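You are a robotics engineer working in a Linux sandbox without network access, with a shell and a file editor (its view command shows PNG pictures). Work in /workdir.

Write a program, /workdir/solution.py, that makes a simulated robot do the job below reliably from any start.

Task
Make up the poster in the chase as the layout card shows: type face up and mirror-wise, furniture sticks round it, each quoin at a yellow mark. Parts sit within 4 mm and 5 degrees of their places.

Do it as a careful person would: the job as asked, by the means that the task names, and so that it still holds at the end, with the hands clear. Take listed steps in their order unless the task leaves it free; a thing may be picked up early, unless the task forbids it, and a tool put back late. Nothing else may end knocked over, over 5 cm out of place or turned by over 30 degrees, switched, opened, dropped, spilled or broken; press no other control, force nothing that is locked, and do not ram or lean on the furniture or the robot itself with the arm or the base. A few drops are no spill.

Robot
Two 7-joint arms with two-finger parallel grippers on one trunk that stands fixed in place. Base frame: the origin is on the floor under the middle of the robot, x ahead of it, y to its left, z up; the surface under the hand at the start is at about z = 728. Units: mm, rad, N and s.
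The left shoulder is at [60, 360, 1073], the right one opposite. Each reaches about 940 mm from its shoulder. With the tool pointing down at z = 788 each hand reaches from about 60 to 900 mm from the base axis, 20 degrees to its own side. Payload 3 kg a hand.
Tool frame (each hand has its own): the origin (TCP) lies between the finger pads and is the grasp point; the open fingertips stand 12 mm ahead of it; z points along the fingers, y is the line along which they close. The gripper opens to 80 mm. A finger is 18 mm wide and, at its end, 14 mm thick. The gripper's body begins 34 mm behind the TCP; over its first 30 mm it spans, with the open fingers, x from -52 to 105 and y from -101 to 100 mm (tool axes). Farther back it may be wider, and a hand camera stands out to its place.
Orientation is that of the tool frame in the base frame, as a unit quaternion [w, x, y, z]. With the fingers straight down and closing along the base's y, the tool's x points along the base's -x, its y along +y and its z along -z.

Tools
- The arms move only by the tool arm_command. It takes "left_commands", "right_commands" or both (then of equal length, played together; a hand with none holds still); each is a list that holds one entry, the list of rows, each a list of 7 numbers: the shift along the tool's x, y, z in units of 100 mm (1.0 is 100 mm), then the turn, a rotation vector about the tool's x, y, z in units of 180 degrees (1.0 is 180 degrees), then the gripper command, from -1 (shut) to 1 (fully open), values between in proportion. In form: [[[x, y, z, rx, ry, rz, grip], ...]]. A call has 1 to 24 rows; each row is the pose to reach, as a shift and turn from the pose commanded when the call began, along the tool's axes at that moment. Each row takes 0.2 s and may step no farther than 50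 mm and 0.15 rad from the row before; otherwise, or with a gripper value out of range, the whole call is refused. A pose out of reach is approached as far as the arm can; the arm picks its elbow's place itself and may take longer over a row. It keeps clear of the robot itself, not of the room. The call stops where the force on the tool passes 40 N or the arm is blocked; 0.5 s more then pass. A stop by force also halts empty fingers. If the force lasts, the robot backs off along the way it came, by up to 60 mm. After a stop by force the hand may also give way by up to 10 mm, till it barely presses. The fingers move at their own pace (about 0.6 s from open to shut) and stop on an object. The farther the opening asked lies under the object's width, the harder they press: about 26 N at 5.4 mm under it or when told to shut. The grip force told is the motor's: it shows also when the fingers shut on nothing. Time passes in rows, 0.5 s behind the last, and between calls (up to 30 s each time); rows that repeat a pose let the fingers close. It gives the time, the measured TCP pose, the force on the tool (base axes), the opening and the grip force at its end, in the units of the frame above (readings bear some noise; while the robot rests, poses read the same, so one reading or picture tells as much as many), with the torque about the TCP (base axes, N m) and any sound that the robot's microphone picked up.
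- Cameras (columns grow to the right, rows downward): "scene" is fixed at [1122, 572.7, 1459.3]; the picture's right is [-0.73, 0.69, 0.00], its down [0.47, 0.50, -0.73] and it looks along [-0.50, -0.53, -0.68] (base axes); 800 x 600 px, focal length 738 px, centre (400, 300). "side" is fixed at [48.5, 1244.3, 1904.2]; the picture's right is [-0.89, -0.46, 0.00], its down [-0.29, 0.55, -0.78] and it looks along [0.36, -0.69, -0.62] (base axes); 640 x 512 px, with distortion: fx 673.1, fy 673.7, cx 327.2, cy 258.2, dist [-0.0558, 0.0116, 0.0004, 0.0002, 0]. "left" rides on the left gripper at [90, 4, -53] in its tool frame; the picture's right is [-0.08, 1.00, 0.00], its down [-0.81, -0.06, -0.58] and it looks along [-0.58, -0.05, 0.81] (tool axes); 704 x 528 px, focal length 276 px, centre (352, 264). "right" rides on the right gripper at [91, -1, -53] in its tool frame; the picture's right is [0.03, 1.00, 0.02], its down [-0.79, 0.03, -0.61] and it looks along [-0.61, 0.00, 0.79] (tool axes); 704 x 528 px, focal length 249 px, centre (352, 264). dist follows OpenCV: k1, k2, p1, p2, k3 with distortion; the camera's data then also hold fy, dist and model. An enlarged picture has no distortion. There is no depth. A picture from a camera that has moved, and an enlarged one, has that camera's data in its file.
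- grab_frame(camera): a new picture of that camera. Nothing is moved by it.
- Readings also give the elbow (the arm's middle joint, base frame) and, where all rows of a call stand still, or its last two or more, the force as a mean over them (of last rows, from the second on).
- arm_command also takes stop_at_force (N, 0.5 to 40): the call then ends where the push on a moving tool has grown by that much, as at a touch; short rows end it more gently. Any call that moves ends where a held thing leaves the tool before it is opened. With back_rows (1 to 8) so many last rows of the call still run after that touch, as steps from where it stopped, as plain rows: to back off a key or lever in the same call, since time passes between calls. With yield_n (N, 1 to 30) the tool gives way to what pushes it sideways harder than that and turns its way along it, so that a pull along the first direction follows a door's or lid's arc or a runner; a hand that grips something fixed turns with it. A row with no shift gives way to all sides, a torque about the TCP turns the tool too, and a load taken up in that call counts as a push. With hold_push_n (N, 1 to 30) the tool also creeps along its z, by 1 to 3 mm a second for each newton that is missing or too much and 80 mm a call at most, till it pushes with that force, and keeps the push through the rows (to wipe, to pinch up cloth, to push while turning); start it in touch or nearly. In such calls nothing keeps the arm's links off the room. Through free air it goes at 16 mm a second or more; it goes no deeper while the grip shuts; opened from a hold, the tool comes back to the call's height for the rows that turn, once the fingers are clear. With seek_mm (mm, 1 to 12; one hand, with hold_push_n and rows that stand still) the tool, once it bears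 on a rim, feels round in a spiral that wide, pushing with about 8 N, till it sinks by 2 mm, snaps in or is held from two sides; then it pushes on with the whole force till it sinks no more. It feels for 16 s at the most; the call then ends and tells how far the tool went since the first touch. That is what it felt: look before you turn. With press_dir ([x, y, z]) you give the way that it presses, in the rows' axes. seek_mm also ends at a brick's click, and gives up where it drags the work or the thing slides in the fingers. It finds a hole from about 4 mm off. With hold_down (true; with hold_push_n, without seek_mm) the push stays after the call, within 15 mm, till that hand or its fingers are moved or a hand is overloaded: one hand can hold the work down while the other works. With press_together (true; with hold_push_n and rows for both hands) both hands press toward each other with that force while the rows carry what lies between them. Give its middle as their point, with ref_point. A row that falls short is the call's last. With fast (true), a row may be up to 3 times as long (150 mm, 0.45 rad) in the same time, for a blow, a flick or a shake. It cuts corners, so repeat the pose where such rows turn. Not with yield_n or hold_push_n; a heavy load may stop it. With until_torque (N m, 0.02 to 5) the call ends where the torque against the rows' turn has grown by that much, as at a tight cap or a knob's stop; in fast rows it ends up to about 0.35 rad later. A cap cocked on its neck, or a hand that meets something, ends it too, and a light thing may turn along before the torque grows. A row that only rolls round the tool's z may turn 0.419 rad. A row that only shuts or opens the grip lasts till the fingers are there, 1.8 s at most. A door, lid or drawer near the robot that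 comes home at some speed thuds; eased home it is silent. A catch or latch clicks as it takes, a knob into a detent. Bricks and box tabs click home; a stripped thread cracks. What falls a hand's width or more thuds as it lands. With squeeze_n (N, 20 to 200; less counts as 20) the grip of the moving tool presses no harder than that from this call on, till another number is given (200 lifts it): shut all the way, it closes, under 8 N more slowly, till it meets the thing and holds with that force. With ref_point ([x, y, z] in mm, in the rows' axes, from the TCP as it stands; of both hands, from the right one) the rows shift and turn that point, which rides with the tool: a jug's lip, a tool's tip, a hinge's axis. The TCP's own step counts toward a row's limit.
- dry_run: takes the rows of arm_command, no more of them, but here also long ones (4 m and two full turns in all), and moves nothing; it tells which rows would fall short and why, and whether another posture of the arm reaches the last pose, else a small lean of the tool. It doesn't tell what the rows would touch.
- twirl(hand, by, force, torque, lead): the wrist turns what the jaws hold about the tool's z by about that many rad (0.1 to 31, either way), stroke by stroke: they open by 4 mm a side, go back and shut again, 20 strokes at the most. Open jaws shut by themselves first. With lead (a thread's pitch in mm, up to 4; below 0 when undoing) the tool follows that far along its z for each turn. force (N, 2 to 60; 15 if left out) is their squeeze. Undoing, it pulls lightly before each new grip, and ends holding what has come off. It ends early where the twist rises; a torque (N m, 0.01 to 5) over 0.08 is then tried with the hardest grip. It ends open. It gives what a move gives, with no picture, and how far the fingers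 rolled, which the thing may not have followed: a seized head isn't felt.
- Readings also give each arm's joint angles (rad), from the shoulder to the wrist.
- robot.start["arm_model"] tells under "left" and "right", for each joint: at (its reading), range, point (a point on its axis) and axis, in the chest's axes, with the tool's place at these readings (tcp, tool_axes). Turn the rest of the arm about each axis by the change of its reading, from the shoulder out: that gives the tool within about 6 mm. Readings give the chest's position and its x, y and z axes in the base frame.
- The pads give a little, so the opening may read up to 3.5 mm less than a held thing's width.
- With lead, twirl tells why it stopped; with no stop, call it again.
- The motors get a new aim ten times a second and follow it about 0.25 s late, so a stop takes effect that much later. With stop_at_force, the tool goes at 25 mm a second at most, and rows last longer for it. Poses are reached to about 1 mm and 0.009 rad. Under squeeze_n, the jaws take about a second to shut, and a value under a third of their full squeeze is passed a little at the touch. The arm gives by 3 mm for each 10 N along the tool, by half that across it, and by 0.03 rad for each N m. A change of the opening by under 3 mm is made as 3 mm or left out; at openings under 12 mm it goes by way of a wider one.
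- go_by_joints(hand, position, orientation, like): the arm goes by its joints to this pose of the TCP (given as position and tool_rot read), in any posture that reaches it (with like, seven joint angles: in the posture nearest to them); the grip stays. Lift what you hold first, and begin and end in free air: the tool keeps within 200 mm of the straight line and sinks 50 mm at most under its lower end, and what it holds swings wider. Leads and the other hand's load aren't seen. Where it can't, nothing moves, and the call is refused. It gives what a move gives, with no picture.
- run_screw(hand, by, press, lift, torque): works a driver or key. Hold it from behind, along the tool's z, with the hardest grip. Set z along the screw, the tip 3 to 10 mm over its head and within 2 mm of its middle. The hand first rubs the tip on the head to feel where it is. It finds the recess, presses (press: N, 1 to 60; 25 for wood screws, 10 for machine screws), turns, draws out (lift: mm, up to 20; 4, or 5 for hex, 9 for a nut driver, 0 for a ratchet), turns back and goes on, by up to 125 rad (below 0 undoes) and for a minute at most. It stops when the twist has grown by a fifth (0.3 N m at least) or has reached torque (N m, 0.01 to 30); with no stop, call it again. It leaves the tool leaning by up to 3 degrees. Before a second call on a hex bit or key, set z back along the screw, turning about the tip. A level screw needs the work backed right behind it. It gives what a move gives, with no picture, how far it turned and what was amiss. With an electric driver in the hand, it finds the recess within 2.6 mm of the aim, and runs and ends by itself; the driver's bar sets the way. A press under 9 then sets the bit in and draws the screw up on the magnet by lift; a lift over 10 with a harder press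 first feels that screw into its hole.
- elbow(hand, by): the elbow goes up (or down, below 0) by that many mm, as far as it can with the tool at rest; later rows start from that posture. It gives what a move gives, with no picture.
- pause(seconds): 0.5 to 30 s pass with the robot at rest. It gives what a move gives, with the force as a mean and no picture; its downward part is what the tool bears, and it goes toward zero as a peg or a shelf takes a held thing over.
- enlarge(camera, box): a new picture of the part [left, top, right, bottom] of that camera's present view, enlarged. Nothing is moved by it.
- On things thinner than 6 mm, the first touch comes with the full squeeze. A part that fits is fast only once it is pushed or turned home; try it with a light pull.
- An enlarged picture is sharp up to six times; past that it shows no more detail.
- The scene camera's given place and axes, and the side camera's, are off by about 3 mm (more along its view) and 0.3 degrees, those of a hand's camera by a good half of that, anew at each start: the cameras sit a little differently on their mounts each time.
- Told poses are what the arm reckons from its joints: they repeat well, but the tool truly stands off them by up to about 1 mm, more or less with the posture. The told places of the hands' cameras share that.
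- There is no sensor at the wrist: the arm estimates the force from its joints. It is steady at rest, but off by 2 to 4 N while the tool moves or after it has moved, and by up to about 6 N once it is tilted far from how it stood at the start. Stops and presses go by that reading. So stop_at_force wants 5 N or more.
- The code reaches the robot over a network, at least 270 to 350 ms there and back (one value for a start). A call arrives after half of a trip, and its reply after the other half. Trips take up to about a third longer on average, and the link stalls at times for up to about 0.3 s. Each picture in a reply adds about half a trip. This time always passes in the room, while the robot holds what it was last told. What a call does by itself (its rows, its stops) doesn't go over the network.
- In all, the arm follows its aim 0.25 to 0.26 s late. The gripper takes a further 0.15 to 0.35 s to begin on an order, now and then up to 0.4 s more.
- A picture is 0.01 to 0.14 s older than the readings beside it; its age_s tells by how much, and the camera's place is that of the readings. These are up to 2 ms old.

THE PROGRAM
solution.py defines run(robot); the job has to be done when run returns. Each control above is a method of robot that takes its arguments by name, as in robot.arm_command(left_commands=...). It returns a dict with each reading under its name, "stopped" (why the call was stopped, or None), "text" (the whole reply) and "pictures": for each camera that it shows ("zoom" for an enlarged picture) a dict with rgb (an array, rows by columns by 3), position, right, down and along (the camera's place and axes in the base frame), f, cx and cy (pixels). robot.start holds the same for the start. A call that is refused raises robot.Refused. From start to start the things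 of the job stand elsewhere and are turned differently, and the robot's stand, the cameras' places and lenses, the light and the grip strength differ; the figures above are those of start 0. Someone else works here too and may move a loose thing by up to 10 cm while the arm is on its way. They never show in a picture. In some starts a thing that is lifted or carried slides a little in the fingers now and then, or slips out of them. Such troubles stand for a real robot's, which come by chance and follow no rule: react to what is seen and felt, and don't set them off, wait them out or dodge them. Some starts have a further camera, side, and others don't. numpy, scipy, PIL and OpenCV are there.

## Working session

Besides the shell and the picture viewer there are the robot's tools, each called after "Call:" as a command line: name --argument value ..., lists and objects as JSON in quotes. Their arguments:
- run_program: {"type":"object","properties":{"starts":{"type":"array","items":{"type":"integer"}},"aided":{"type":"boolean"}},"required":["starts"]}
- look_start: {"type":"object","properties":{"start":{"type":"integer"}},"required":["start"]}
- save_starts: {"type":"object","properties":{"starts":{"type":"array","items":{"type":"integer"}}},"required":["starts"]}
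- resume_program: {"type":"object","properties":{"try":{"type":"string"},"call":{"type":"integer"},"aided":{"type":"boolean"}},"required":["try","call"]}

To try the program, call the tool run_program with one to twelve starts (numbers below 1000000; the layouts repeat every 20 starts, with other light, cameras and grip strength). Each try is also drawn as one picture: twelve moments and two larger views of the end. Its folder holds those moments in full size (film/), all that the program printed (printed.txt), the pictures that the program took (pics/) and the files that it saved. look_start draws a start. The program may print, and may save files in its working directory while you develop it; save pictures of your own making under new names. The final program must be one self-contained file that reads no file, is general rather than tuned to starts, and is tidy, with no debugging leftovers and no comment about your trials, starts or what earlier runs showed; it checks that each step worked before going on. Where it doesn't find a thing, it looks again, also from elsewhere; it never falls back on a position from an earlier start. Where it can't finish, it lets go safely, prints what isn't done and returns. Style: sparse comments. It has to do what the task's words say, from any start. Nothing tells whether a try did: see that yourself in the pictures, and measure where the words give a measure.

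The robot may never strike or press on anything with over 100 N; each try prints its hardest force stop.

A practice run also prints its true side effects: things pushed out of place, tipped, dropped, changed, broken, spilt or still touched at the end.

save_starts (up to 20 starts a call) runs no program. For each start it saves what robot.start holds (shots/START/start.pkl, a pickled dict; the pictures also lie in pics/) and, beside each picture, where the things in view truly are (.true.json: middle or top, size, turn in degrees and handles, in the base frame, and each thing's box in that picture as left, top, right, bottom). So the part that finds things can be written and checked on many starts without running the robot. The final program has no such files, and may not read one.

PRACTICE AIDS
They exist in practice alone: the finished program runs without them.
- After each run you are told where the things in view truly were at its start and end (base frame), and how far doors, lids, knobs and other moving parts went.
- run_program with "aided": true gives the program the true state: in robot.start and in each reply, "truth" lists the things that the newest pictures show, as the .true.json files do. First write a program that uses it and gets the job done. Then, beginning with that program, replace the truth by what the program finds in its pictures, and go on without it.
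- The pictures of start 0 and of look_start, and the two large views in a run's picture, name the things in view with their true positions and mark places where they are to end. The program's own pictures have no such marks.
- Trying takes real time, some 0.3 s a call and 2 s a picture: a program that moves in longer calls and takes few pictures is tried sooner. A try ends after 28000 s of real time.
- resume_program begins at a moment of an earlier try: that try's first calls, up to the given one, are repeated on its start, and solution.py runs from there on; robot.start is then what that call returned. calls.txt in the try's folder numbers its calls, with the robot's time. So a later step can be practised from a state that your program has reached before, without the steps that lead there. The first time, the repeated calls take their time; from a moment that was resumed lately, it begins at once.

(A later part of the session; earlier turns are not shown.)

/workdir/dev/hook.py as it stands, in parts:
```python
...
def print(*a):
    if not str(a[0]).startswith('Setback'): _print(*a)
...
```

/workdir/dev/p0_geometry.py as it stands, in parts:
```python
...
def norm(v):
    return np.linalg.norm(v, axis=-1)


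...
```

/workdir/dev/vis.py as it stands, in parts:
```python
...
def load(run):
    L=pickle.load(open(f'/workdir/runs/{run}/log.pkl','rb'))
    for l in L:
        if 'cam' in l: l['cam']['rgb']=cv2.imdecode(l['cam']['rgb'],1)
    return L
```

```bash
cd /workdir && cat dev/p2_vision.py dev/p4_bench.py
```

```text
# ---------------------------------------------------------------- vision

BINS = 12


class View:
    """A picture with its camera, and the boxes (the hand) that stand before it."""

    def __init__(self, rgb, camera, f, centre, screens=(), grey=(1, 1, 1)):
        self.rgb, self.camera, self.f, self.centre = rgb, camera, f, np.array(centre, float)
        self.screens, self.grey = list(screens), grey
        self.extent = np.array(rgb.shape[1::-1])
        r, g, b = cv2.split(cv2.GaussianBlur(rgb.astype(np.float32), (0, 0), 0.7))
        mean = (r + g + b) / 3
        light = cv2.blur(mean, (21, 21)) + 20
        self.edges = np.zeros((*mean.shape, 2), np.float32)
        for channel in (mean, 1.5 * (r - g), 1.2 * ((r + g) / 2 - b)):
            dx, dy = (cv2.Scharr(channel, -1, i, 1 - i, scale=1 / 32) / light for i in (1, 0))
            self.edges += np.dstack([dx * dx - dy * dy, 2 * dx * dy])

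    def project(self, points):
        local = (points - self.camera.p) @ self.camera.R
        return self.centre + self.f * local[..., :2] / np.maximum(local[..., 2:], 1)

    def shows(self, pixels):
        return ((pixels > 2) & (pixels < self.extent - 3)).all(-1)

    def on_level(self, pixels, z):
        flat = (np.asarray(pixels, float) - self.centre) / self.f
        way = flat @ self.camera.R[:, :2].T + self.camera.R[:, 2]
        return self.camera.p + way * (z - self.camera.p[2]) / np.minimum(way[..., 2:], -1e-3)

    def warm(self, points):
        """Whether the points may show wood or brass, rather than steel or the bench."""
        colours = sample(self.rgb, self.project(points)[None])[0]
        r, g, b = (colours / self.grey).T
        return (r - b > 0.022 * (r + g + b)) | (colours[:, 0] > 245)

    def open_to(self, points, screens=()):
        free = self.shows(self.project(points))
        for box in [*self.screens, *screens]:
            free &= ~box.hides(points, self.camera.p)
        return free

    def plan(self, low, high, z, pitch):
        """The same picture from a camera that looks straight down, at `pitch` mm a pixel on level z."""
        size = tuple(int(n) for n in np.subtract(high, low) / pitch)
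        columns, rows = np.meshgrid(low[0] + pitch * np.arange(size[0]), high[1] - pitch * np.arange(size[1]))
        pixels = self.project(np.dstack([columns, rows, np.full_like(rows, z)]))
        eye = self.camera.p
        shrink = pitch * self.f / norm(eye - [*np.add(low, high) / 2, z])
        rgb = sample(cv2.GaussianBlur(self.rgb, (0, 0), max(0.3, 0.35 * shrink)), pixels)
        view = View(rgb, Pose(eye, np.diag([1, -1, -1])), (eye[2] - z) / pitch,
                    [(eye[0] - low[0]) / pitch, (high[1] - eye[1]) / pitch])
        view.edges[~self.shows(pixels)] = 0
        return view

    def responses(self):
        """For each of BINS directions, how clearly an edge with that normal lies at or beside each pixel."""
        strength = np.sqrt(norm(self.edges))
        angle = np.arctan2(self.edges[..., 1], self.edges[..., 0]) / 2
        clear = np.clip((strength - 0.012) / 0.04, 0, 1) * np.clip(
            1.6 * strength / (cv2.dilate(strength, np.ones((3, 3))) + 1e-6) - 0.6, 0, 1)
        maps = []
        for k in range(BINS):
            off = np.abs((angle - k * np.pi / BINS + np.pi / 2) % np.pi - np.pi / 2)
            exact = (clear * np.clip(2 - off / 0.22, 0, 1)).astype(np.float32)
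            maps.append((100 * np.maximum(exact, 0.75 * cv2.dilate(exact, np.ones((3, 3))))).astype(np.uint16))
        return maps


def sample(image, pixels):
    pixels = np.clip(pixels, -5, 5000).astype(np.float32)
    return cv2.remap(image, pixels, None, cv2.INTER_LINEAR, borderMode=cv2.BORDER_REPLICATE)


def visible_edges(shape, pose, view, screens=()):
    """The edge points that the view shows: places, pixels, picture normals, and weights."""
    points = pose(shape.points)
    facing = np.einsum("nij,nj->ni", shape.normals @ pose.R.T, unit(view.camera.p - points))
    keep = np.flatnonzero(facing.max(1) > 0.04)
    keep = keep[view.open_to(points[keep], [*screens, *(box.at(pose) for box in shape.screens)])]
    points = points[keep]
    pixels = view.project(points)
    along = unit(view.project(points + 0.5 * shape.tangents[keep] @ pose.R.T) - pixels)
    crease = (facing[keep].min(1) > 0) & (facing[keep, 0] != facing[keep, 1])
    return points, pixels, along[:, ::-1] * [1, -1], shape.weights[keep] * np.where(crease, shape.crease_weight, 1)


def match_edges(shape, pose, view, reach, screens=()):
    """Pairs edge points with picture edges up to `reach` mm away.

    Gives the points, the way in which each is off, how far (mm), how clear the edge is, and mm per pixel.
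    """
    points, pixels, normals, share = visible_edges(shape, pose, view, screens)
    if not len(points):
        return points, points, *np.zeros((4, 0))
    local = (points - view.camera.p) @ view.camera.R
    ways = np.c_[normals, -(normals * local[:, :2]).sum(1) / local[:, 2]] @ view.camera.R.T
    pitch = local[:, 2] / view.f / norm(ways)
    span = np.clip(reach / pitch, 1.6, 30)
    steps = np.arange(-np.ceil(span.max()) - 1, np.ceil(span.max()) + 2)
    field = sample(view.edges, pixels[:, None] + steps[:, None] * normals[:, None])
    across = np.einsum("nkc,nc->nk", field, np.c_[normals[:, 0] ** 2 - normals[:, 1] ** 2, 2 * normals.prod(1)])
    strength = np.sqrt(np.maximum(across, 0))
    before, here, after = strength[:, :-2], strength[:, 1:-1], strength[:, 2:]
    aligned = np.clip((across / (norm(field) + 1e-12) - 0.6) / 0.3, 0, 1)[:, 1:-1]
    clear = (here >= before) * (here > after) * aligned * here ** 2 / (here ** 2 + 0.016 ** 2)
    off = steps[1:-1] + np.clip(0.5 * (after - before) / np.maximum(2 * here - before - after, 1e-9), -1, 1)
    merit = clear * here ** 0.3 * np.maximum(1 - (off / span[:, None]) ** 2, 0)
    pick = np.arange(len(points)), merit.argmax(1)
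    return points, unit(ways), off[pick] * pitch, clear[pick] * (merit[pick] > 0), pitch, share


def edge_terms(shape, pose, view, reach, screens=()):
    points, ways, off, clear, pitch, share = match_edges(shape, pose, view, reach, screens)
    weight = share * clear / (1 + (2.5 * off / np.maximum(reach, 1.6 * pitch)) ** 2) / (0.5 ** 2 + pitch ** 2)
    return points, ways, off, weight


def support(shape, pose, views, screens=(), slack=0.45):
    """How much of the shape's edges the views confirm (0 to 1)."""
    found, expected = 0.0, 4.0
    for view in views:
        _, _, off, clear, pitch, share = match_edges(shape, pose, view, 2.2 * slack, screens)
        found += (share * clear * np.clip(2 - np.abs(off) / np.hypot(slack, 0.6 * pitch), 0, 1)).sum()
        expected += share.sum()
    return found / expected


FLAT = (20, 20, 0.6, 0.002, 0.002, 0.5)
FREE = (20, 20, 20, 0.5, 0.5, 0.5)


def fit(shape, pose, views, freedom=FLAT, reaches=(3, 2, 1.2, 0.8, 0.8), screens=(), axes=np.eye(3)):
    """Moves the pose till the shape's edges lie on those in the views; `freedom` is its spread along `axes`."""
    start, state = pose, np.zeros(6)
    basis = np.kron(np.eye(2), axes) * freedom
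    for reach in reaches:
        normal, pull = np.eye(6), -state
        for view in views:
            points, ways, off, weight = edge_terms(shape, pose, view, reach, screens)
            rows = np.c_[ways, np.cross(points - pose.p, ways)] @ basis
            normal, pull = normal + rows.T * weight @ rows, pull + rows.T * weight @ off
        state = state + np.linalg.solve(normal, pull)
        pose = start.moved(*np.split(basis @ state, 2))
    return pose


def search(shape, up, view, centre, radius, count):
    """The `count` poses near `centre`, resting at its height with direction `up` on top, that match the view best."""
    flat = np.abs(up).max() > 0.99
    height, pitch, span = np.abs(up) @ shape.size, 1.2, radius + norm(shape.size) / 2 + 12
    plan = view.plan(centre[:2] - span, centre[:2] + span, centre[2] + (height - 1 if flat else 0.7 * height), pitch)
    maps, n, middle = plan.responses(), 2 * int(radius / pitch) + 1, centre + height / 2 * Z
    circle = np.pi if any(np.allclose(turn @ up, up) for turn in shape.symmetries[1:]) else 2 * np.pi
    turns = [rot_z(yaw) @ with_on_top(up)
             for yaw in np.linspace(0, circle, int(circle * norm(shape.size) / 5), endpoint=False)]
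    best, which = np.zeros((2, n, n), np.uint16)
    for index, turn in enumerate(turns):
        points, pixels, normals, _ = visible_edges(shape, Pose(middle, turn), plan)
        used = np.flatnonzero(points[:, 2] > centre[2] + (height - 4 if flat else -1))
        if len(used) < 15:
            continue
        used = used[np.linspace(0, len(used) - 1, 80).astype(int)]
        bins = np.rint(np.arctan2(normals[used, 1], normals[used, 0]) * BINS / np.pi).astype(int) % BINS
        total = np.zeros((n, n), np.uint16)
        for k, (u, v) in zip(bins, np.clip(np.rint(pixels[used]).astype(int) - n // 2, 0, plan.extent - n)):
            total += maps[k][v:v + n, u:u + n]
        which[total > best] = index
        best = np.maximum(best, total)
    shifts = pitch * np.dstack([*np.meshgrid(np.arange(n) - n // 2, n // 2 - np.arange(n)), np.zeros((n, n))])
    found = []
    for _ in range(count):
        peak = np.unravel_index(best.argmax(), best.shape)
        turn = turns[which[peak]]
        found.append((best[peak] / 8000, Pose(middle + shifts[peak], turn)))
        best[(np.abs((shifts - shifts[peak]) @ turn) < 0.4 * shape.size + 1).all(-1)] = 0
    return found


def yellow_spots(view):
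    r, g, b = cv2.split(cv2.blur(view.rgb, (3, 3)).astype(np.float32))
    yellow = (g - b > 0.2 * g + 12) & (g > 0.68 * r) & (r > 0.8 * g)
    _, _, stats, centres = cv2.connectedComponentsWithStats(yellow.astype(np.uint8))
    return centres[(stats[:, 4] > 40) & (stats[:, 4] > 0.45 * stats[:, 2] * stats[:, 3])]


def find_marked(shape, marks, view, levels, freedom):
    """Finds an upright thing by its two yellow marks; gives its support and pose."""
    spots = yellow_spots(view)
    first, second = (np.array([view.on_level(spots, z + mark[2]) for z in levels]) for mark in marks)
    between = second[:, None] - first[:, :, None]
    misfit = np.abs(norm(between) - norm(marks[1] - marks[0]))
    found = [(0, None)]
    for i, j in np.argwhere(misfit.min(0) < 6):
        k = misfit[:, i, j].argmin()
        turn = rot_z(np.arctan2(*between[k, i, j, 1::-1]) - np.arctan2(*(marks[1] - marks[0])[1::-1]))
        pose = fit(shape, Pose(first[k, i] - turn @ marks[0], turn), [view], freedom, (6, 4, 2.5, 1.5))
        found.append((support(shape, pose, [view], slack=1.2) * view.open_to(pose(shape.points)).mean() ** 0.5, pose))
    return max(found, key=lambda pair: pair[0])


def calibrate(chase, views, floor):
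    """Fits the chase, known by touch to lie at height `floor`, together with the camera's error on its mount."""
    start, state, told = Pose([*chase.p[:2], floor], chase.R), np.zeros(12), [view.camera for view in views]
    spread = np.array([20, 20, 0.2, 0.002, 0.002, 0.5, 1.7, 1.7, 2.2, 0.003, 0.003, 0.003])
    chase = start
    for reach in (7, 6, 5, 4, 3, 2, 1.5, 1.5):
        normal, pull = np.eye(12), -state
        for view in views:
            points, ways, off, weight = edge_terms(CHASE, chase, view, reach)
            rows = spread * np.c_[ways, np.cross(points - chase.p, ways), -ways @ view.camera.R,
                                  -np.cross(points - view.camera.p, ways) @ view.camera.R]
            # The arm's own error shifts each view a little; that shift is solved out.
            coupling = rows.T * weight @ ways @ np.linalg.inv(ways.T * weight @ ways + np.eye(3) / 0.2 ** 2)
            reduced = (rows.T - coupling @ ways.T) * weight
            normal, pull = normal + reduced @ rows, pull + reduced @ off
        state = state + np.linalg.solve(normal, pull)
        shift, turn, offset, swing = np.split(state * spread, 4)
        chase, correction = start.moved(shift, turn), Pose(offset, rot(swing))
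        for view, camera in zip(views, told):
            view.camera = camera @ correction
    return chase, correction


def read_card(card, view):
    """The sorts of both lines from left to right as the card draws them, or None where it can't be read."""
    lines, left = [[], []], list(GLYPHS)
    for n, line in enumerate(lines):
        while left and sum(GLYPHS[name][0] for name in line) < MEASURE:
            scores = []
            for name in left:
                drawn = Shape(name, np.ones(3), [], [(Pose(), CARD_SCALE * polygon) for polygon in glyph(name)])
                pose = card @ DRAWING @ Pose(CARD_SCALE * sort_slot(name, n, line).place.p * [1, 1, 0])
                pose = fit(drawn, pose, [view], (3, 3, 3, 0.002, 0.002, 0.002), (4, 3, 2, 1))
                scores.append(support(drawn, pose, [view], slack=0.7))
            LOG("card", left[np.argmax(scores)], np.sort(scores)[::-1][:2], level=2)  #DBG
            if max(scores) < 0.6:
                return None
            line.append(left.pop(np.argmax(scores)))
    return lines if all(sum(GLYPHS[name][0] for name in line) == MEASURE for line in lines) else None


# ---------------------------------------------------------------- what lies on the bench

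NEAR = (3, 3, 0.6, 0.003, 0.003, 0.1)
CLOSE_REACH, FAR_REACH = (1.8, 1.2, 0.8, 0.8), (4, 3, 2, 1.2, 0.8, 0.8)


class Part:
    def __init__(self, kind):
        self.shape, self.pose, self.last_seen, self.failed = SHAPES[kind], None, None, []

    @property
    def box(self):
        return self.shape.box.at(self.pose)

    def lose(self):
        self.pose, self.last_seen = None, self.pose

    def twin_of(self, goal):
        """The one of the goal's symmetric twins that is turned most like this part."""
        return min(self.shape.twins(goal), key=lambda twin: norm(rotvec(twin.R @ self.pose.R.T)))

    def off(self, goal):
        return norm((self.pose.p - goal.p)[:2]), abs(rotvec(self.twin_of(goal).R @ self.pose.R.T)[2])


class Bench:
    def __init__(self):
        self.chase, self.card, self.ground, self.table = None, None, None, 728.0
        self.parts = [Part(kind) for kind in STOCK]

    def known(self, *but):
        return [part for part in self.parts if part.pose and part not in but]

    def floors(self):
        table = Box.between([0, -1500, self.table - 100], [2000, 1500, self.table])
        return [table] + ([BED.at(self.chase)] if self.chase else [])

    def fixtures(self):
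        things = (CHASE, self.chase), (CARD, self.card)
        return [box.at(pose) for shape, pose in things if pose for box in shape.screens]

    def standing(self, *but):
        return self.fixtures() + [part.box for part in self.known(*but)]

    def obstacles(self, *but):
        card = [CARD.screens[0].grown(4).at(self.card)] if self.card else []
        return self.floors() + card + self.standing(*but)

    def screens(self, *but):
        return self.fixtures() + [box.at(part.pose) for part in self.known(*but) for box in part.shape.screens]

    def screens_round(self, box, *but):
        return [other.grown(-0.5) for other in self.screens(*but)
                if norm(other.pose.p - box.pose.p) < norm(other.half) + norm(box.half) + 30]

    def exposure(self, shape, pose, views, screens):
        """Which of the points seen on a part's top are warm, and the largest share of the top in one view."""
        up = np.abs(pose.R[2]).argmax()
        points = np.array(list(itertools.product((-0.4, -0.2, 0, 0.2, 0.4), repeat=2)))
        points = pose(np.insert(points, up, 0.5 * np.sign(pose.R[2, up]), 1) * shape.size)
        seen = [view.warm(points)[view.open_to(points, screens)] for view in views]
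        return np.concatenate(seen), max(map(len, seen)) / len(points)

    def belief(self, shape, pose, views, screens):
        warm, share = self.exposure(shape, pose, views, screens)
        if share < 0.4 or (shape.long and warm.mean() < 0.7):
            return 0.0
        return support(shape, pose, views, screens)

    def chase_in(self, views, screens=()):
        screens = [*screens, *(part.box for part in self.known())]
        chase = fit(CHASE, self.chase, views, (1, 1, 0.7, 0.001, 0.001, 0.005), screens=screens)
        LOG("   chase", chase([95, 70, 0]) - self.chase([95, 70, 0]), "%.2f" % support(CHASE, chase, views, screens), level=2)  #DBG
        return chase if support(CHASE, chase, views, screens) > 0.45 else None

    def refit_chase(self, view, screens=()):
        """Shifts the chase, and all in it, to where this hand sees it in its present posture."""
        chase = self.chase_in([view], screens)
        if chase:
            for part in self.known():
                part.pose = chase @ self.chase.inv() @ part.pose if self.in_chase(part.pose) else part.pose
            self.chase = chase
        return bool(chase)

    def align(self, views):
        """Makes the views agree with each other on the chase; false if none shows it where it was."""
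        seen = [self.chase_in([view]) for view in views]
        for view, chase in zip(views, seen):
            view.camera = self.chase @ chase.inv() @ view.camera if chase else view.camera
        return any(seen)

    def in_chase(self, pose):
        x, y, _ = self.chase.inv()(pose.p)
        return 0 < x < INNER_X and 0 < y < INNER_Y

    def settled(self, shape, pose):
        """The nearest pose that lies flat on the table or the bed."""
        axis, level = np.abs(pose.R[2]).argmax(), self.chase.p[2] if self.in_chase(pose) else self.table
        return pose.moved((level + shape.size[axis] / 2 - pose.p[2]) * Z,
                          turn_between(pose.R[:, axis] * np.sign(pose.R[2, axis]), Z))

    def lies_flat(self, part):
        flat = part.shape.box.at(self.settled(part.shape, part.pose))
        return np.abs(flat.corners() - part.box.corners())[:, 2].max() < 2.5

    def stands(self, part):
        return self.lies_flat(part) and part.shape.uprightness(part.pose.R[2]) > 0.9

    def refresh(self, views, centre, radius, doubted=None):
        """Measures anew the parts round `centre` that the views show well; those not there count as lost."""
        for part in self.known():
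            shape = part.shape
            if (norm(part.pose.p - centre) > radius + shape.size[0] / 2
                    or self.exposure(shape, part.pose, views, self.screens_round(part.box, part))[1] < 0.7):
                continue
            start = self.settled(shape, part.pose) if self.lies_flat(part) else part.pose
            part.lose()
            rated = [self.rate(shape, start, views, NEAR, reaches) for reaches in (CLOSE_REACH, FAR_REACH)]
            guesses = [(pose, FAR_REACH) for pose in shape.lookalikes(start) if self.has_room(shape, pose)]
            if max(entry[0] for entry in rated) < 0.82:
                guesses += [(start.moved(rot_z(start.yaw + k * np.pi / 4) @ X * 3), CLOSE_REACH) for k in range(8)]
            rated += [self.rate(shape, pose, views, NEAR, reaches, -0.04) for pose, reaches in guesses]
            self.adopt([part], rated, 0.7 if part is doubted else 0.55, 4)
            LOG("   refresh", shape.kind, np.array([r[0] for r in rated[:2]]), "%.2f" % max([r[0] for r in rated[2:]], default=0), part.pose and part.pose.p - start.p, level=1 if max(rated[0][0], rated[1][0]) < 0.72 else 3)  #DBG

    def rate(self, shape, pose, views, freedom, reaches=FAR_REACH, bonus=0.0):
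        screens = self.screens_round(shape.box.at(pose))
        pose = fit(shape, pose, views, freedom, reaches, screens)
        return self.belief(shape, pose, views, screens) + bonus, shape, pose

    def adopt(self, parts, rated, least, overlap=2.0):
        """Gives the lost ones among the parts the best rated poses for which there is room."""
        for belief, shape, pose in sorted(rated, key=lambda entry: -entry[0]):
            lost = [part for part in parts if part.shape is shape and not part.pose]
            if lost and belief > least and self.has_room(shape, pose, overlap):
                lost[0].pose = pose
                lost[0].belief = belief  #DBG

    def has_room(self, shape, pose, overlap=2.0):
        return clearance([shape.box.at(pose)], self.floors() + self.standing()) > -overlap

    def scan(self, parts, views, windows):
        """Looks in the (view, centre, radius) windows for lost parts that stand face up on the table or the bed."""
        # The rule comes last: any long edge that is left over resembles it.
        for kinds, least in ((set(SHAPES) - {"rule"}, 0.62), ({"rule"}, 0.5)):
            rated = []
            for shape in dict.fromkeys(part.shape for part in parts if not part.pose and part.shape.kind in kinds):
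                guesses = []
                for view, centre, radius in windows:
                    for score, pose in search(shape, Z, view, np.r_[centre[:2], self.table + 2], radius, 8):
                        level = self.chase.p[2] if self.in_chase(pose) else self.table
                        pose.p = view.on_level(view.project(pose.p), level + shape.size[2] / 2)
                        if score > 0.6 and self.has_room(shape, pose, 4):
                            guesses.append((score, pose))
                for _, pose in sorted(guesses, key=lambda entry: -entry[0])[:12]:
                    rated += [self.rate(shape, pose.moved(turn=half * Z), views, FLAT) for half in (0, np.pi)]
            self.adopt(parts, rated, least)

    def scan_tumbled(self, part, views, least):
        """Looks round its last place for a part that may lie any way up, also tilted or on top of other things."""
        def weigh(pose):
            # Lying flat is likelier than lying tilted, and a bare side is more easily matched than the face.
            bonus = 0.07 * shape.uprightness(pose.R[2]) - 0.06
            free = self.rate(shape, pose, views, FREE, (5, 4, 4, 3, 2, 1.5, 1, 0.8), bonus)
            flat = self.rate(shape, self.settled(shape, free[2]), views, FLAT, CLOSE_REACH, bonus + 0.06)
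            return [entry for entry in (free, flat) if self.has_room(*entry[1:], 2.5)]

        shape, centre = part.shape, part.last_seen.p
        screens, rated = self.screens_round(Box(Pose(centre), [130] * 3)), weigh(part.last_seen)
        for ups, seen_by, radius in ((attitudes(shape, 1, 1), views, 130), (attitudes(shape, 2, 3), views[:1], 60),
                                     (attitudes(shape, 2, 3), views[1:], 60)):
            guesses = []
            for up, view, level in itertools.product(ups, seen_by, (3, 24)):
                for score, pose in search(shape, up, view, np.r_[centre[:2], self.table + level], radius, 4):
                    if self.has_room(shape, pose, 9) and self.exposure(shape, pose, [view], ())[0].any():
                        guesses.append((score, pose, view))
            for _, pose, view in sorted(guesses, key=lambda entry: -entry[0])[:30]:
                along = [pose.moved(unit(view.camera.p - pose.p) * lift) for lift in range(-12, 13, 3)]
                rated += weigh(max(along, key=lambda guess: support(shape, guess, views, screens, slack=1.5)))
            for (_, _, pose), turn in itertools.product(sorted(rated, key=lambda entry: -entry[0])[:2], QUARTER_TURNS):
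                if np.abs(np.abs(turn) @ shape.size - shape.size).max() < 9:
                    rated += weigh(pose @ Pose(R=turn))
            LOG("   tumbled", shape.kind, np.sort([r[0] for r in rated])[::-1][:4], level=2)  #DBG
            self.adopt([part], rated, 0.76, 2.5)
            if part.pose:
                return
        self.adopt([part], rated, least, 2.5)


QUARTER_TURNS = Rotation.create_group("O").as_matrix()


def attitudes(shape, extent, most):
    """Directions in a part that may point up: those to lattice points with at most `most` coordinates off zero."""
    ups = []
    for point in itertools.product(range(-extent, extent + 1), repeat=3):
        up = unit(np.array(point) * [0.3 if shape.long else 1, 1, 1])
        fresh = all(other @ turn @ up < 0.995 for other in ups for turn in shape.symmetries)
        if fresh and 0 < np.count_nonzero(point) <= most and np.abs(up) @ shape.size < 70:
            ups.append(up)
    return ups
```

```bash
cd /workdir && cat dev/p5_plan.py; cat dev/build.py; cat dev/log.py; cat dev/ed.py; ls dev tmp | head -120
```

```text
# ---------------------------------------------------------------- planning

class Grasp:
    """The tool's pose in a part's frame: as it closes, and once the pads have squared the part."""

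    def __init__(self, cost, width, tool, skew):
        self.cost, self.width, self.tool = cost, width, tool
        self.approach = tool @ Pose(R=rot(skew * X))

    def resembles(self, other):
        return norm(self.tool.p - other.tool.p) < 5 and np.trace(self.approach.R @ other.approach.R.T) > 2.9


@functools.cache
def pinches(shape, across, top, top_sign):
    size, along, found = shape.size, 3 - across - top, []
    z, long = -top_sign * np.eye(3)[top], size[along] == MEASURE
    offsets = [offset for offset in ((0, 20, -20, 38, -38, 55, -55) if long else (0, 3, -3, 8, -8, 15, -15))
               if abs(offset) < size[along] / 2 - 3]
    depths = (9, 7.5, 6.3, 13) if size[top] > 20 else (9, 7, 4.5)
    for sign, offset, depth, lean, skew in itertools.product(
            (1, -1), offsets, depths, (0, 0.2, -0.2, 0.42, -0.42, 0.7, 0.87), (0, 0.26, -0.26)):
        y = sign * np.eye(3)[across]
        pad = Pose(offset * np.eye(3)[along] + z * (depth - size[top] / 2), np.c_[np.cross(y, z), y, z])
        cost = (abs(offset) * (0.12 if long else 0.5) + 0.87 * max(9 - depth, 0) ** 1.3 + 0.2 * max(depth - 9, 0)
                + 25 * abs(lean) + 80 * abs(skew))
        found.append(Grasp(cost, size[across], pad @ Pose(R=rot(lean * Y)) @ Pose(-TIP * Z), skew))
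    return found


def grasps(part):
    """Ways to pinch the part from above, the plainest first; those that failed on it come later."""
    up, found = part.pose.R[2], []
    for across, top in itertools.permutations(range(3), 2):
        if part.shape.size[across] < 60 and abs(up[top]) > 0.55:
            found += [(grasp.cost + 25 * sum(map(grasp.resembles, part.failed)), grasp)
                      for grasp in pinches(part.shape, across, top, np.sign(up[top]))]
    return sorted(found, key=lambda entry: entry[0])


def opening_for(arm, part, grasp, obstacles, margin=1.2):
    """The opening at which the hand gets to this grasp untouched, or None."""
    tool = part.pose @ grasp.approach
    if arm.reaches(tool):
        for opening in (grasp.width + 10, grasp.width + 5):
            if standoff(arm.boxes(tool, opening, margin), obstacles, -tool.R[:, 2]) < 0:
                return opening
    return None


def entry_for(shape, goal, standing):
    """The pose beside the goal at which a part goes down most clear of its neighbours, and that clearance."""
    steps = np.arange(-5, 5.1, 0.25)
    shifts = np.array(list(itertools.product(steps, steps, [0]))) @ rot_z(goal.yaw).T
    box = shape.box.at(goal)
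    near = [other for other in standing if clearance([box], [other]) < 10]
    if not near:
        return goal, 10.0
    gaps = clearance([box], near, shifts)
    best = np.argmax(np.minimum(gaps, 2) - 0.1 * norm(shifts))
    return goal.moved(shifts[best]), gaps[best]


def release_height(arm, tool, width, entry, goal, obstacles, margin=1.0):
    """How far over the goal a part must be let go, for the fingers to stay above its neighbours."""
    boxes = arm.boxes(entry @ tool, width, margin) + arm.boxes(goal @ tool, width + 4, margin)
    return max(standoff(boxes, obstacles), 0.3)


def plan_setting(bench, arms, part, goal):
    """The cheapest (cost, arm, grasp, goal) that takes the part straight to its place, or None."""
    obstacles, best = bench.obstacles(part), None
    shift = entry_for(part.shape, goal, bench.standing(part))[0].p - goal.p
    for cost, grasp in grasps(part):
        if cost > min(best[0] if best else 24, 24):
            break
        for arm, twin in itertools.product(arms, part.shape.twins(goal)):
            tool = twin @ grasp.tool
            opening = tool.R[2, 2] < -0.95 and arm.reaches(tool) and opening_for(arm, part, grasp, obstacles)
            if opening:
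                heights = [release_height(arm, grasp.tool, grasp.width, twin.moved(shift), twin, obstacles, margin)
                           for margin in (1.0, 1.8)]
                total = cost + np.mean(heights) + 0.01 * norm(part.pose.p - arm.shoulder) - 0.4 * (opening - grasp.width - 10)
                if heights[0] < 18 and (not best or total < best[0]):
                    best = total, arm, grasp, twin
    return best


def resting(bench, shape, up, spot=(500, 0), yaw=0):
    return Pose([*spot, bench.table + np.abs(up) @ shape.size / 2], rot_z(yaw) @ with_on_top(up))


def attitude_for(bench, arm, shape, tool, width):
    """The best (cost, up) for laying down a part so held. It may be let go tilted, to settle by itself."""
    options = []
    for face, tilt in itertools.product([*np.eye(3), *-np.eye(3)], (0, 0.15, 0.3, 0.42)):
        up = rot(tilt * unit(np.cross(tool.R[:, 2], face))) @ face
        if abs(face @ tool.R[:, 1]) < 0.3 and up @ tool.R[:, 2] < -0.55:
            options.append((300 * (1 - shape.uprightness(face)) + 60 * tilt, up))
    for cost, up in sorted(options, key=lambda option: option[0]):
        if standoff(arm.boxes(resting(bench, shape, up) @ tool, width, 1), bench.floors()[:1]) < 0:
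            return cost, up
    return np.inf, -tool.R[:, 2]


def free_spots(bench, part, near):
    """Places on the table that are clear of all other things, the handiest first."""
    spots = np.array([(x, y, 0) for x in range(420, 780, 20) for y in range(-460, 461, 20)
                      if cv2.pointPolygonTest(bench.ground, (x, y), True) > 15], float)
    room = clearance([Box(Pose((bench.table + 10) * Z), [1, 1, 40])], bench.standing(part), spots)
    cost = norm((spots - near)[:, :2]) + 0.5 * norm(spots - [520, 0, 0]) - 4 * np.minimum(room, 80)
    return [spots[k, :2] for k in np.argsort(cost) if room[k] > 24]


def spot_for(bench, arms, arm, part, tool, width, up, near):
    """Where to lay down the part so held: with room all round, and if possible in reach either way round."""
    obstacles, spots = bench.obstacles(part)[1:], free_spots(bench, part, near.p)
    for (room, reach), spot in itertools.product(((24, all), (10, all), (6, any)), spots):
        poses = [resting(bench, part.shape, up, spot, yaw) for yaw in np.arange(12) * np.pi / 6]
        for pose in sorted(poses, key=lambda pose: -np.trace(pose.R @ near.R.T)):
            box = part.shape.box.at(pose)
            if (arm.reaches(pose @ tool) and standoff([box.grown(room)], obstacles) < 0
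                    and all(cv2.pointPolygonTest(bench.ground, corner[:2], True) > -10 for corner in box.corners())):
                again = [tool_pose(pose.p + 12 * Z, yaw_and_lean(pose @ tool)[0] + half) for half in (0, np.pi)]
                if (reach(any(other.reaches(hand) for other in arms) for hand in again) and all(
                        standoff(arm.boxes(hand, width + 10, 3), obstacles) < 0 for hand in [pose @ tool] + again)):
                    return pose
    return None


def plan_aside(bench, arms, part):
    """An (arm, grasp) that brings the part onto free ground, turned as near face up as one move can."""
    obstacles, options = bench.obstacles(part), []
    for cost, grasp in grasps(part):
        if len(options) > 5 and cost > sorted(option[0] for option in options)[5]:
            break
        able = [arm for arm in arms if opening_for(arm, part, grasp, obstacles)]
        if able:
            more, up = attitude_for(bench, able[0], part.shape, grasp.tool, grasp.width)
            options += [(cost + more + 0.01 * norm(part.pose.p - arm.shoulder), arm, grasp, up)
                        for arm in able if more < np.inf]
    for _, arm, grasp, up in sorted(options, key=lambda option: option[0])[:6]:
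        if spot_for(bench, arms, arm, part, grasp.tool, grasp.width, up, part.pose):
            return arm, grasp
    return None


def plan_handover(bench, arms, part):
    """For a stick on its side: (giver, grasp, pose in the air, taker, grasp) that gives it a quarter roll."""
    def at_end(grasp):
        return grasp.tool.p @ grasp.tool.R[:, 0] > 50 and abs(grasp.tool.R[0, 0]) > 0.999

    obstacles, spots = bench.obstacles(part), free_spots(bench, part, part.pose.p)
    seconds = [grasp for sign in (1, -1) if part.shape.uprightness(sign * Z) > 0
               for grasp in pinches(part.shape, 1, 2, sign) if at_end(grasp) and grasp.cost < 7]
    for (_, first), (giver, taker) in itertools.product(grasps(part), (arms, arms[::-1])):
        if not at_end(first) or abs(first.tool.R[2, 2]) > 0.1 or not opening_for(giver, part, first, obstacles):
            continue
        fitting = [second for second in seconds if second.tool.R[:, 0] @ first.tool.R[:, 0] < 0]
        for spot, second, yaw in itertools.product(spots + [(480, 0)], fitting, np.arange(8) * np.pi / 4):
            up = -unit(first.tool.R[:, 2] + second.tool.R[:, 2])
            pose = Pose([*spot, bench.table + 90], rot_z(yaw) @ with_on_top(up))
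            gives, takes = pose @ first.tool, pose @ second.tool
            if (giver.side * (gives(-WRIST_TO_TCP * Z) - takes(-WRIST_TO_TCP * Z))[1] > 270 and giver.reaches(gives)
                    and taker.reaches(takes) and taker.reaches(takes @ Pose(-100 * Z))
                    and standoff(giver.boxes(gives, 40, 3) + taker.boxes(takes, 80, 3), obstacles) < -5):
                return giver, first, pose, taker, second
    return None


def heading(box):
    return np.arctan2(*max(box.pose.R.T * box.half[:, None], key=lambda axis: norm(axis[:2]))[1::-1])


def plan_slide(bench, arms, part, goal):
    """An (arm, first pose, last pose) with which the shut fingertips draw the part to the goal by its top."""
    obstacles, change, options = bench.obstacles(part), goal @ part.pose.inv(), []
    for arm, quarter, offset in itertools.product(arms, range(4), (0, 3, -3, 6, -6, 9, -9)):
        yaw = heading(part.box) + quarter * np.pi / 2
        first = tool_pose(part.pose.p + rot_z(yaw) @ X * offset, yaw)
        first = first.moved(standoff(arm.boxes(first, 0, 0)[:2], [part.box]) * Z)
        last = tool_pose([*change(first.p)[:2], first.p[2]], yaw + change.yaw)
        if arm.reaches(first) and arm.reaches(last):
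            blocked = standoff(arm.boxes(first, 0, 0.8) + arm.boxes(last, 0, 0.8), obstacles)
            cost = abs(offset) + 4 * max(blocked, -2) - 2 * (quarter % 2) + 0.01 * norm(first.p - arm.shoulder)
            options += [(cost, arm, first, last)] * int(blocked < 2)
    return min(options, key=lambda option: option[0])[1:] if options else None


def plan_freeing(bench, arms, part):
    """The shortest slide after which the fingers have room at the part."""
    obstacles, moved = bench.obstacles(part), Part(part.shape.kind)
    plain = [grasp for cost, grasp in grasps(part) if cost < 7]
    for distance, eighth in itertools.product((10, 18, 26, 36), range(8)):
        shift = rot_z(heading(part.box) + eighth * np.pi / 4) @ X * distance
        moved.pose = part.pose.moved(0.75 * shift)
        if (clearance([part.box], obstacles, np.linspace(0.2, 1, 5)[:, None] * shift).min() > -1.5
                and any(opening_for(arm, moved, grasp, obstacles) for arm in arms for grasp in plain)):
            plan = plan_slide(bench, arms, part, part.pose.moved(shift))
            if plan:
                return plan
    return None


import sys,glob
src=''.join(open(f).read() for f in sorted(glob.glob('/workdir/dev/p[0-9]_*.py')))
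if 'final' in sys.argv: src=''.join(l for l in src.splitlines(True) if not l.rstrip().endswith('#DBG'))
else: src+=open('/workdir/dev/hook.py').read()+''.join(open(f).read() for f in sys.argv[1:])
open('/workdir/solution.py','w').write(src); compile(src,'s','exec'); print(len(src.splitlines()),'lines')
import sys,pickle,glob,re
run=sys.argv[1]; level=int(sys.argv[2]) if len(sys.argv)>2 else 1
lo,hi=(int(sys.argv[3]),int(sys.argv[4])) if len(sys.argv)>3 else (0,1e9)
for d in sorted(glob.glob(f'/workdir/runs/{run}'+('' if '_' in run else '_*'))):
    C,L,end=pickle.load(open(d+'/log.pkl','rb'))
    print('==',d.split('/')[-1],len(C),'calls',max(c[2].get('time',0) for c in C if isinstance(c[2],dict)),'s')
    for lv,n,t in L:
        if lv<=level and lo<=n<=hi: print(n,re.sub(r'(?<=\S) +',' ',t).replace('[ ','['))
def sub(f,a,b):
    f=f if '/' in f else __import__('glob').glob(f'/workdir/dev/{f}_*.py')[0]
    s=open(f).read(); assert s.count(a)==1,(f,a,s.count(a)); open(f,'w').write(s.replace(a,b))
def between(f,a,b,new):
    f=f if '/' in f else __import__('glob').glob(f'/workdir/dev/{f}_*.py')[0]
    s=open(f).read(); assert s.count(a)==1,(f,a,s.count(a)); i=s.index(a); j=s.index(b,i+1); open(f,'w').write(s[:i]+new+s[j:])
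dev:
base0.py
base1.py
build.py
collect.py
ds.py
ed.py
hook.py
log.py
p0_geometry.py
p1_things.py
p2_vision.py
p3_arm.py
p4_bench.py
p5_plan.py
p6_job.py
vis.py

tmp:
D.pkl
a.png
a1.py
a2.py
a3.py
b.png
benches.pkl
c.png
dev_bak1
dragtest.py
e1.py
e2.py
e3.py
j.py
m1.py
m2.py
o2.txt
scenes0.png
scenes1.png
scenes2.png
scenes3.png
set_009_start0.pkl
set_009_start1.pkl
set_009_start3.pkl
set_009_start4.pkl
t1.py
t2.py
t3.py
t4.py
t5.py
t6.py
t7.py
t8.py
truth.py
v.py
```

```bash
cd /workdir && cat dev/hook.py dev/ds.py; python3 dev/log.py 010_start1 2 70 130 | cut -c1-150; ls runs/010_start1 | head
```

```text
# ======== development hook
import pickle as _pickle, traceback as _tb
np.set_printoptions(precision=2, suppress=True, linewidth=200)
_CALLS, _LINES, _MOST = [], [], 640
_print = print
def print(*a):
    if not str(a[0]).startswith('Setback'): _print(*a)
def LOG(*a, level=1):
    _LINES.append((level, len(_CALLS) - 1, ' '.join(str(x) for x in a)))
def _strip(r):
    r = dict(r); r['pictures'] = {k: {a: b for a, b in p.items() if a != 'rgb'} for k, p in r.get('pictures', {}).items()}
    return r
class _Rec:
    def __init__(s, robot):
        s._r, s.start, s.Refused = robot, robot.start, robot.Refused
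        _CALLS.append(('start', {}, _strip(robot.start)))
    def __getattr__(s, name):
        def call(**kw):
            if len(_CALLS) > _MOST: raise RuntimeError('too many calls')
            try: r = getattr(s._r, name)(**kw)
            except s.Refused as e:
                _CALLS.append((name, kw, str(e))); LOG('REFUSED', e); raise
            _CALLS.append((name, kw, _strip(r))); r = dict(r); r.pop('truth', None)
            return r
        return call
_run = run
_JOB = []
_init = Compositor.__init__
def _keep(self, robot):
    _init(self, robot); _JOB.append(self)
Compositor.__init__ = _keep
def run(robot):
    rec = _Rec(robot)
    try: _run(rec)
    except Exception: LOG('CRASH', _tb.format_exc()); print('CRASH')
    finally:
        b = _JOB[0].bench
        if 'truth' in robot.start: rec.grab_frame(camera='scene')
        end = dict(chase=b.chase and (b.chase.p, b.chase.R), parts=[(p.shape.kind, p.pose and (p.pose.p, p.pose.R)) for p in b.parts])
        _pickle.dump((_CALLS, _LINES, end), open('log.pkl', 'wb'))
import sys,os; sys.path.insert(0,'/workdir/dev'); sys.path.insert(0,'/workdir/tmp')
from vis import sheet, load
import glob, pickle, time
def LOG(*a,level=1): print(*a)
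for f in sorted(glob.glob('/workdir/dev/p[0-9]_*.py')): exec(compile(open(f).read(),f,'exec'))
np.set_printoptions(precision=2,suppress=True,linewidth=200)
from truth import truth
def kind(n):
    for k in ('wide','narrow','rule','quoin','star'):
        if k in n: return k
    return n[-1].upper()
def mkview(l,fix=None):
    c=l['cam']; tool=Pose(l['p'],l['R']); cam=Pose(c['position'],np.array([c['right'],c['down'],c['along']]).T)
    if fix is not None:
        cam=cam.moved(tool.R@fix[:3]+fix[6:9],tool.R@fix[3:6]); tool=tool.moved(fix[6:9])
    v=View(c['rgb'],cam,c['f'],[c['cx']-.5,c['cy']-.5],[b.grown(1).at(tool) for b in finger_boxes(l['width'])+PALM]); v.tool=tool
    return v
def tpose(t,z0=None):
    s=SHAPES[kind(t['name'])]
    return Pose([*t['centre'][:2],t['centre'][2] if z0 is None else z0+s.size[2]/2],rot_z(np.radians(t['yaw'])))
def draw(v,items,scale=1,screens=(),gamma=.7):
    im=cv2.resize((255*(v.rgb/255.)**gamma).astype(np.uint8),None,fx=scale,fy=scale,interpolation=cv2.INTER_CUBIC)
    for s,p in items:
        pts,ways,off,clear,pitch,sh=match_edges(s,p,v,1.0,screens)
        ok=clear*np.clip(2-np.abs(off)/np.hypot(.45,.6*pitch),0,1)
        for q,o in zip(v.project(pts),ok): cv2.circle(im,tuple(int(x) for x in ((q+.5)*scale-.5)*16),20,(0,255,255) if o>.5 else (255,0,0),-1,cv2.LINE_AA,4)
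    return im
RUNS=[0,1,2,3,4,5,6,7,9,10,11,12]
def calls(run):
    d=f'/workdir/runs/{run}'; C,L,end=pickle.load(open(d+'/log.pkl','rb'))
    files=sorted((f for f in glob.glob(d+'/pics/*.png') if '/000_' not in f),key=lambda f:int(os.path.basename(f).split('_')[0]))
    need=[(n,k,p) for n,c in enumerate(C) if n and isinstance(c[2],dict) for k,p in c[2]['pictures'].items()]
    for (n,k,p),f in zip(need[::-1],files[::-1]): p['file']=f
    for k,p in C[0][2]['pictures'].items(): p['file']=d+f'/pics/000_{k}.png'
    return C,L,end
def pic(C,n):
    p=list(C[n][2]['pictures'].values())[0]; return np.ascontiguousarray(cv2.imread(p['file'])[:,:,::-1])
class Done(BaseException): pass
class Replay:
    class Refused(Exception): pass
    def __init__(s,run,until=1e9):
        s.C,s.L,s.end=calls(run); s.n=0; s.until=until; s.start=s.get(0)
    def get(s,n):
        r=dict(s.C[n][2]); r['pictures']={k:dict(p,rgb=np.ascontiguousarray(cv2.imread(p['file'])[:,:,::-1])) for k,p in r['pictures'].items()}; return r
    def __getattr__(s,name):
        def call(**kw):
            if s.n>=min(s.until,len(s.C)-1): raise Done('end')
            s.n+=1; c=s.C[s.n]
            if c[0]!=name or set(c[1])!=set(kw): raise Done(f'diverged at {s.n}: {name} vs {c[0]}')
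            if isinstance(c[2],str): raise s.Refused(c[2])
            return s.get(s.n)
        return call
def replay(run,until=1e9,verbose=0,own=True):
    """runs the try's own solution.py (own) or the present parts; gives job, views by call number, namespace"""
    ns={}
    src=open(f'/workdir/runs/{run}/solution.py').read().split('# ======== development hook')[0] if own else ''.join(open(f).read() for f in sorted(glob.glob('/workdir/dev/p[0-9]_*.py')))
    exec(compile(src,'sol','exec'),ns); R=Replay(run,until); views={}
    ns['LOG']=lambda *a,level=1: level<=verbose and print(R.n,*a)
    look=ns['Arm'].look
    def keep(self,*a,**k): v=look(self,*a,**k); views[R.n]=v; v.hand=self.name; v.truth=R.C[R.n][2].get('truth'); return v
    ns['Arm'].look=keep
    job=ns['Compositor'](R)
    try: job.work()
    except Done as e:
        if str(e)!='end': print(e)
    except ns['Setback'] as e: print('gave up',e)
    return job,views,ns
def bright(im): return (255*(im/255.)**.7).astype(np.uint8)
def cases(pattern='*',what=None):
    for f in sorted(glob.glob(f'/workdir/tmp/set_{pattern}.pkl')):
        for d in pickle.load(open(f,'rb')):
            if what in (None,d['what']): yield d
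def restore(d):
    Q=lambda p: p and Pose(*p)
    b=Bench(); b.chase,b.card,b.table,b.ground=Q(d['chase']),Q(d['card']),d['table'],d['ground']
    for p,(a,l) in zip(b.parts,d['parts']): p.pose,p.last_seen=Q(a),Q(l)
    views=[View(np.ascontiguousarray(cv2.imread(m['file'])[:,:,::-1]),Q(m['camera']),m['f'],m['centre'],[Box(Q(p),h) for p,h in m['screens']],m['grey']) for m in d['views']]
    return b,views,sum((m['truth'] or [] for m in d['views']),[])
def err(part,T):
    ts=[t for t in T if kind(t['name'])==part.shape.kind]
    if not ts or not part.pose: return None
    t=min(ts,key=lambda t:norm(np.array(t['centre'])-part.pose.p)); e=part.pose.p-t['centre']
    if part.shape.kind=='quoin' and norm(e)>30: return None
    yaw=np.degrees(np.arctan2(part.pose.R[1,0],part.pose.R[0,0]))-t['yaw']; m=180 if len(part.shape.symmetries)>1 else 360
    return e,(yaw+m/2)%m-m/2,t['tilt'],np.degrees(np.arccos(np.clip(part.pose.R[2,2],-1,1)))
== 010_start1 433 calls 947.8 s
78    chase [-0.08 -0.5 0.13] 0.84
78    set head stick [0.37 -0.35 -0.19] 0.002
78 CHORE fill ['sort T'] 1
78 sort T left cost 9.7 [0. 0. 16.35] [517. 246. 736.]
85    gripped -1.1000000000000014 [-0.16 0.1 -0.42]
87    play left the held thing left the tool; the commanded [-4.57 10.75 0.49] [-0. -0. 0.19]
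87 SETBACK stopped in row 23 (left hand): the held thing left the tool; the commanded pose is now the
88 CHORE hunt ['T'] 1
94    chase [1.36 -0.81 0.42] 0.84
94    chase [1.68 -0.1 0.61] 0.72
94    chase [1.33 0.52 0.19] 0.80
94    tumbled T [0.3 0.29 0.28 0.28]
94    tumbled T [0.86 0.85 0.85 0.85]
94    found ('0.86', array([580.2 , 120.05, 24.86]), array([0.26, -0.65, 0.71]))
94 CHORE inspect [] 1
100    chase [1.25 -0. 0.82] 0.86
100    chase [1.12 0.67 0.73] 0.59
100    chase [1.27 1.16 0.11] 0.89
100 CHORE fill ['sort T'] 2
100 sort T left cost 14.0 [0. -8. 16.35] [580. 120. 749.]
106    gripped -1.1000000000000014 [-0.36 0.08 -0.31]
109    hold 0.93 1 [0.49 0.58 0.5 ] [-0.04 -1.5 0.44]
109    chase [1. 0.1 0.7] 0.89
109    entry [1.25 -2.25 -0. ] gap 2.1 height 1.7
118    chase [-0.14 -0.19 0.19] 0.91
118    set sort T [0.43 -0.65 -0.52] 0.002
118 CHORE fill ['sort N'] 1
118 sort N left cost 9.8 [0. 0. 16.35] [662. 185. 735.]
124    gripped -1.0 [-0.24 -0.63 0.17]
127    hold 0.90 1 [-0.1 0.27 -0.2 ] [-0.26 -0.31 0.41]
127    chase [0.81 -0.01 -0.42] 0.86
127    entry [2.75 -1.75 -0. ] gap 2.1 height 1.2
calls.txt
film
film.png
log.pkl
pics
printed.txt
solution.py
```

```bash
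cd /workdir && python3 - <<'E'
import pickle,glob,numpy as np
for d in sorted(glob.glob('runs/010_*')):
    C,L,end=pickle.load(open(d+'/log.pkl','rb'))
    for i,c in enumerate(C):
        r=c[2]
        if isinstance(r,dict):
            f=max(np.linalg.norm(r.get(h+'_ft_force',[0,0,0])) for h in('left','right'))
            s=r.get('stopped')
            if f>15 or (s and 'grown' not in s and 'touch' not in s): print(d,i,c[0],round(f,1),s and s[:200])
E
```

```text
runs/010_start1 30 arm_command 3.1 stopped in row 18 (right hand): the force on the tool passed its limit at 40 N (the readings are from after the stop); the commanded pose is now the measured one
runs/010_start1 40 arm_command 2.3 stopped in row 17 (left hand): the force on the tool changed by as much as was asked; the commanded pose now lies on the row's line, as far along as the tool got
runs/010_start1 87 arm_command 2.7 stopped in row 23 (left hand): the held thing left the tool; the commanded pose is now the measured one
runs/010_start1 144 arm_command 2.4 stopped in row 11 (left hand): the held thing left the tool; the commanded pose is now the measured one
runs/010_start1 358 arm_command 3.7 stopped in row 7 (right hand): the held thing left the tool; the commanded pose is now the measured one
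runs/010_start4 30 arm_command 2.9 stopped in row 18 (right hand): the force on the tool changed by as much as was asked; the commanded pose now lies on the row's line, as far along as the tool got
runs/010_start4 40 arm_command 3.1 stopped in row 19 (left hand): the force on the tool changed by as much as was asked; the commanded pose now lies on the row's line, as far along as the tool got
runs/010_start4 329 arm_command 2.0 stopped in row 7 (right hand): the force on the tool changed by as much as was asked; the commanded pose now lies on the row's line, as far along as the tool got
runs/010_start5 30 arm_command 1.5 stopped in row 14 (right hand): the force on the tool changed by as much as was asked; the commanded pose now lies on the row's line, as far along as the tool got
runs/010_start5 40 arm_command 2.1 stopped in row 18 (left hand): the force on the tool changed by as much as was asked; the commanded pose now lies on the row's line, as far along as the tool got
runs/010_start5 209 arm_command 2.0 stopped in row 8 (right hand): the force on the tool changed by as much as was asked; the commanded pose now lies on the row's line, as far along as the tool got
runs/010_start6 30 arm_command 3.8 stopped in row 15 (right hand): the force on the tool changed by as much as was asked; the commanded pose now lies on the row's line, as far along as the tool got
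runs/010_start6 40 arm_command 2.7 stopped in row 17 (left hand): the force on the tool changed by as much as was asked; the commanded pose now lies on the row's line, as far along as the tool got
runs/010_start7 30 arm_command 2.5 stopped in row 16 (right hand): the force on the tool changed by as much as was asked; the commanded pose now lies on the row's line, as far along as the tool got
runs/010_start7 40 arm_command 1.6 stopped in row 18 (left hand): the force on the tool changed by as much as was asked; the commanded pose now lies on the row's line, as far along as the tool got
runs/010_start8 30 arm_command 0.9 stopped in row 18 (right hand): the force on the tool changed by as much as was asked; the commanded pose now lies on the row's line, as far along as the tool got
runs/010_start8 40 arm_command 2.0 stopped in row 18 (left hand): the force on the tool changed by as much as was asked; the commanded pose now lies on the row's line, as far along as the tool got
runs/010_start8 104 arm_command 2.8 stopped in row 4 (left hand): the held thing left the tool; the commanded pose is now the measured one
runs/010_start8 242 arm_command 2.1 stopped in row 7 (left hand): the force on the tool changed by as much as was asked; the commanded pose now lies on the row's line, as far along as the tool got
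runs/010_start8 257 arm_command 1.8 stopped in row 7 (left hand): the force on the tool changed by as much as was asked; the commanded pose now lies on the row's line, as far along as the tool got
runs/010_start8 328 arm_command 2.8 stopped in row 7 (left hand): the force on the tool changed by as much as was asked; the commanded pose now lies on the row's line, as far along as the tool got
runs/010_start8 444 arm_command 1.8 stopped in row 7 (right hand): the force on the tool changed by as much as was asked; the commanded pose now lies on the row's line, as far along as the tool got
runs/010_start8 451 arm_command 2.3 stopped in row 8 (right hand): the force on the tool changed by as much as was asked; the commanded pose now lies on the row's line, as far along as the tool got
runs/010_start8 464 arm_command 2.0 stopped in row 6 (left hand): the held thing left the tool; the commanded pose is now the measured one
```

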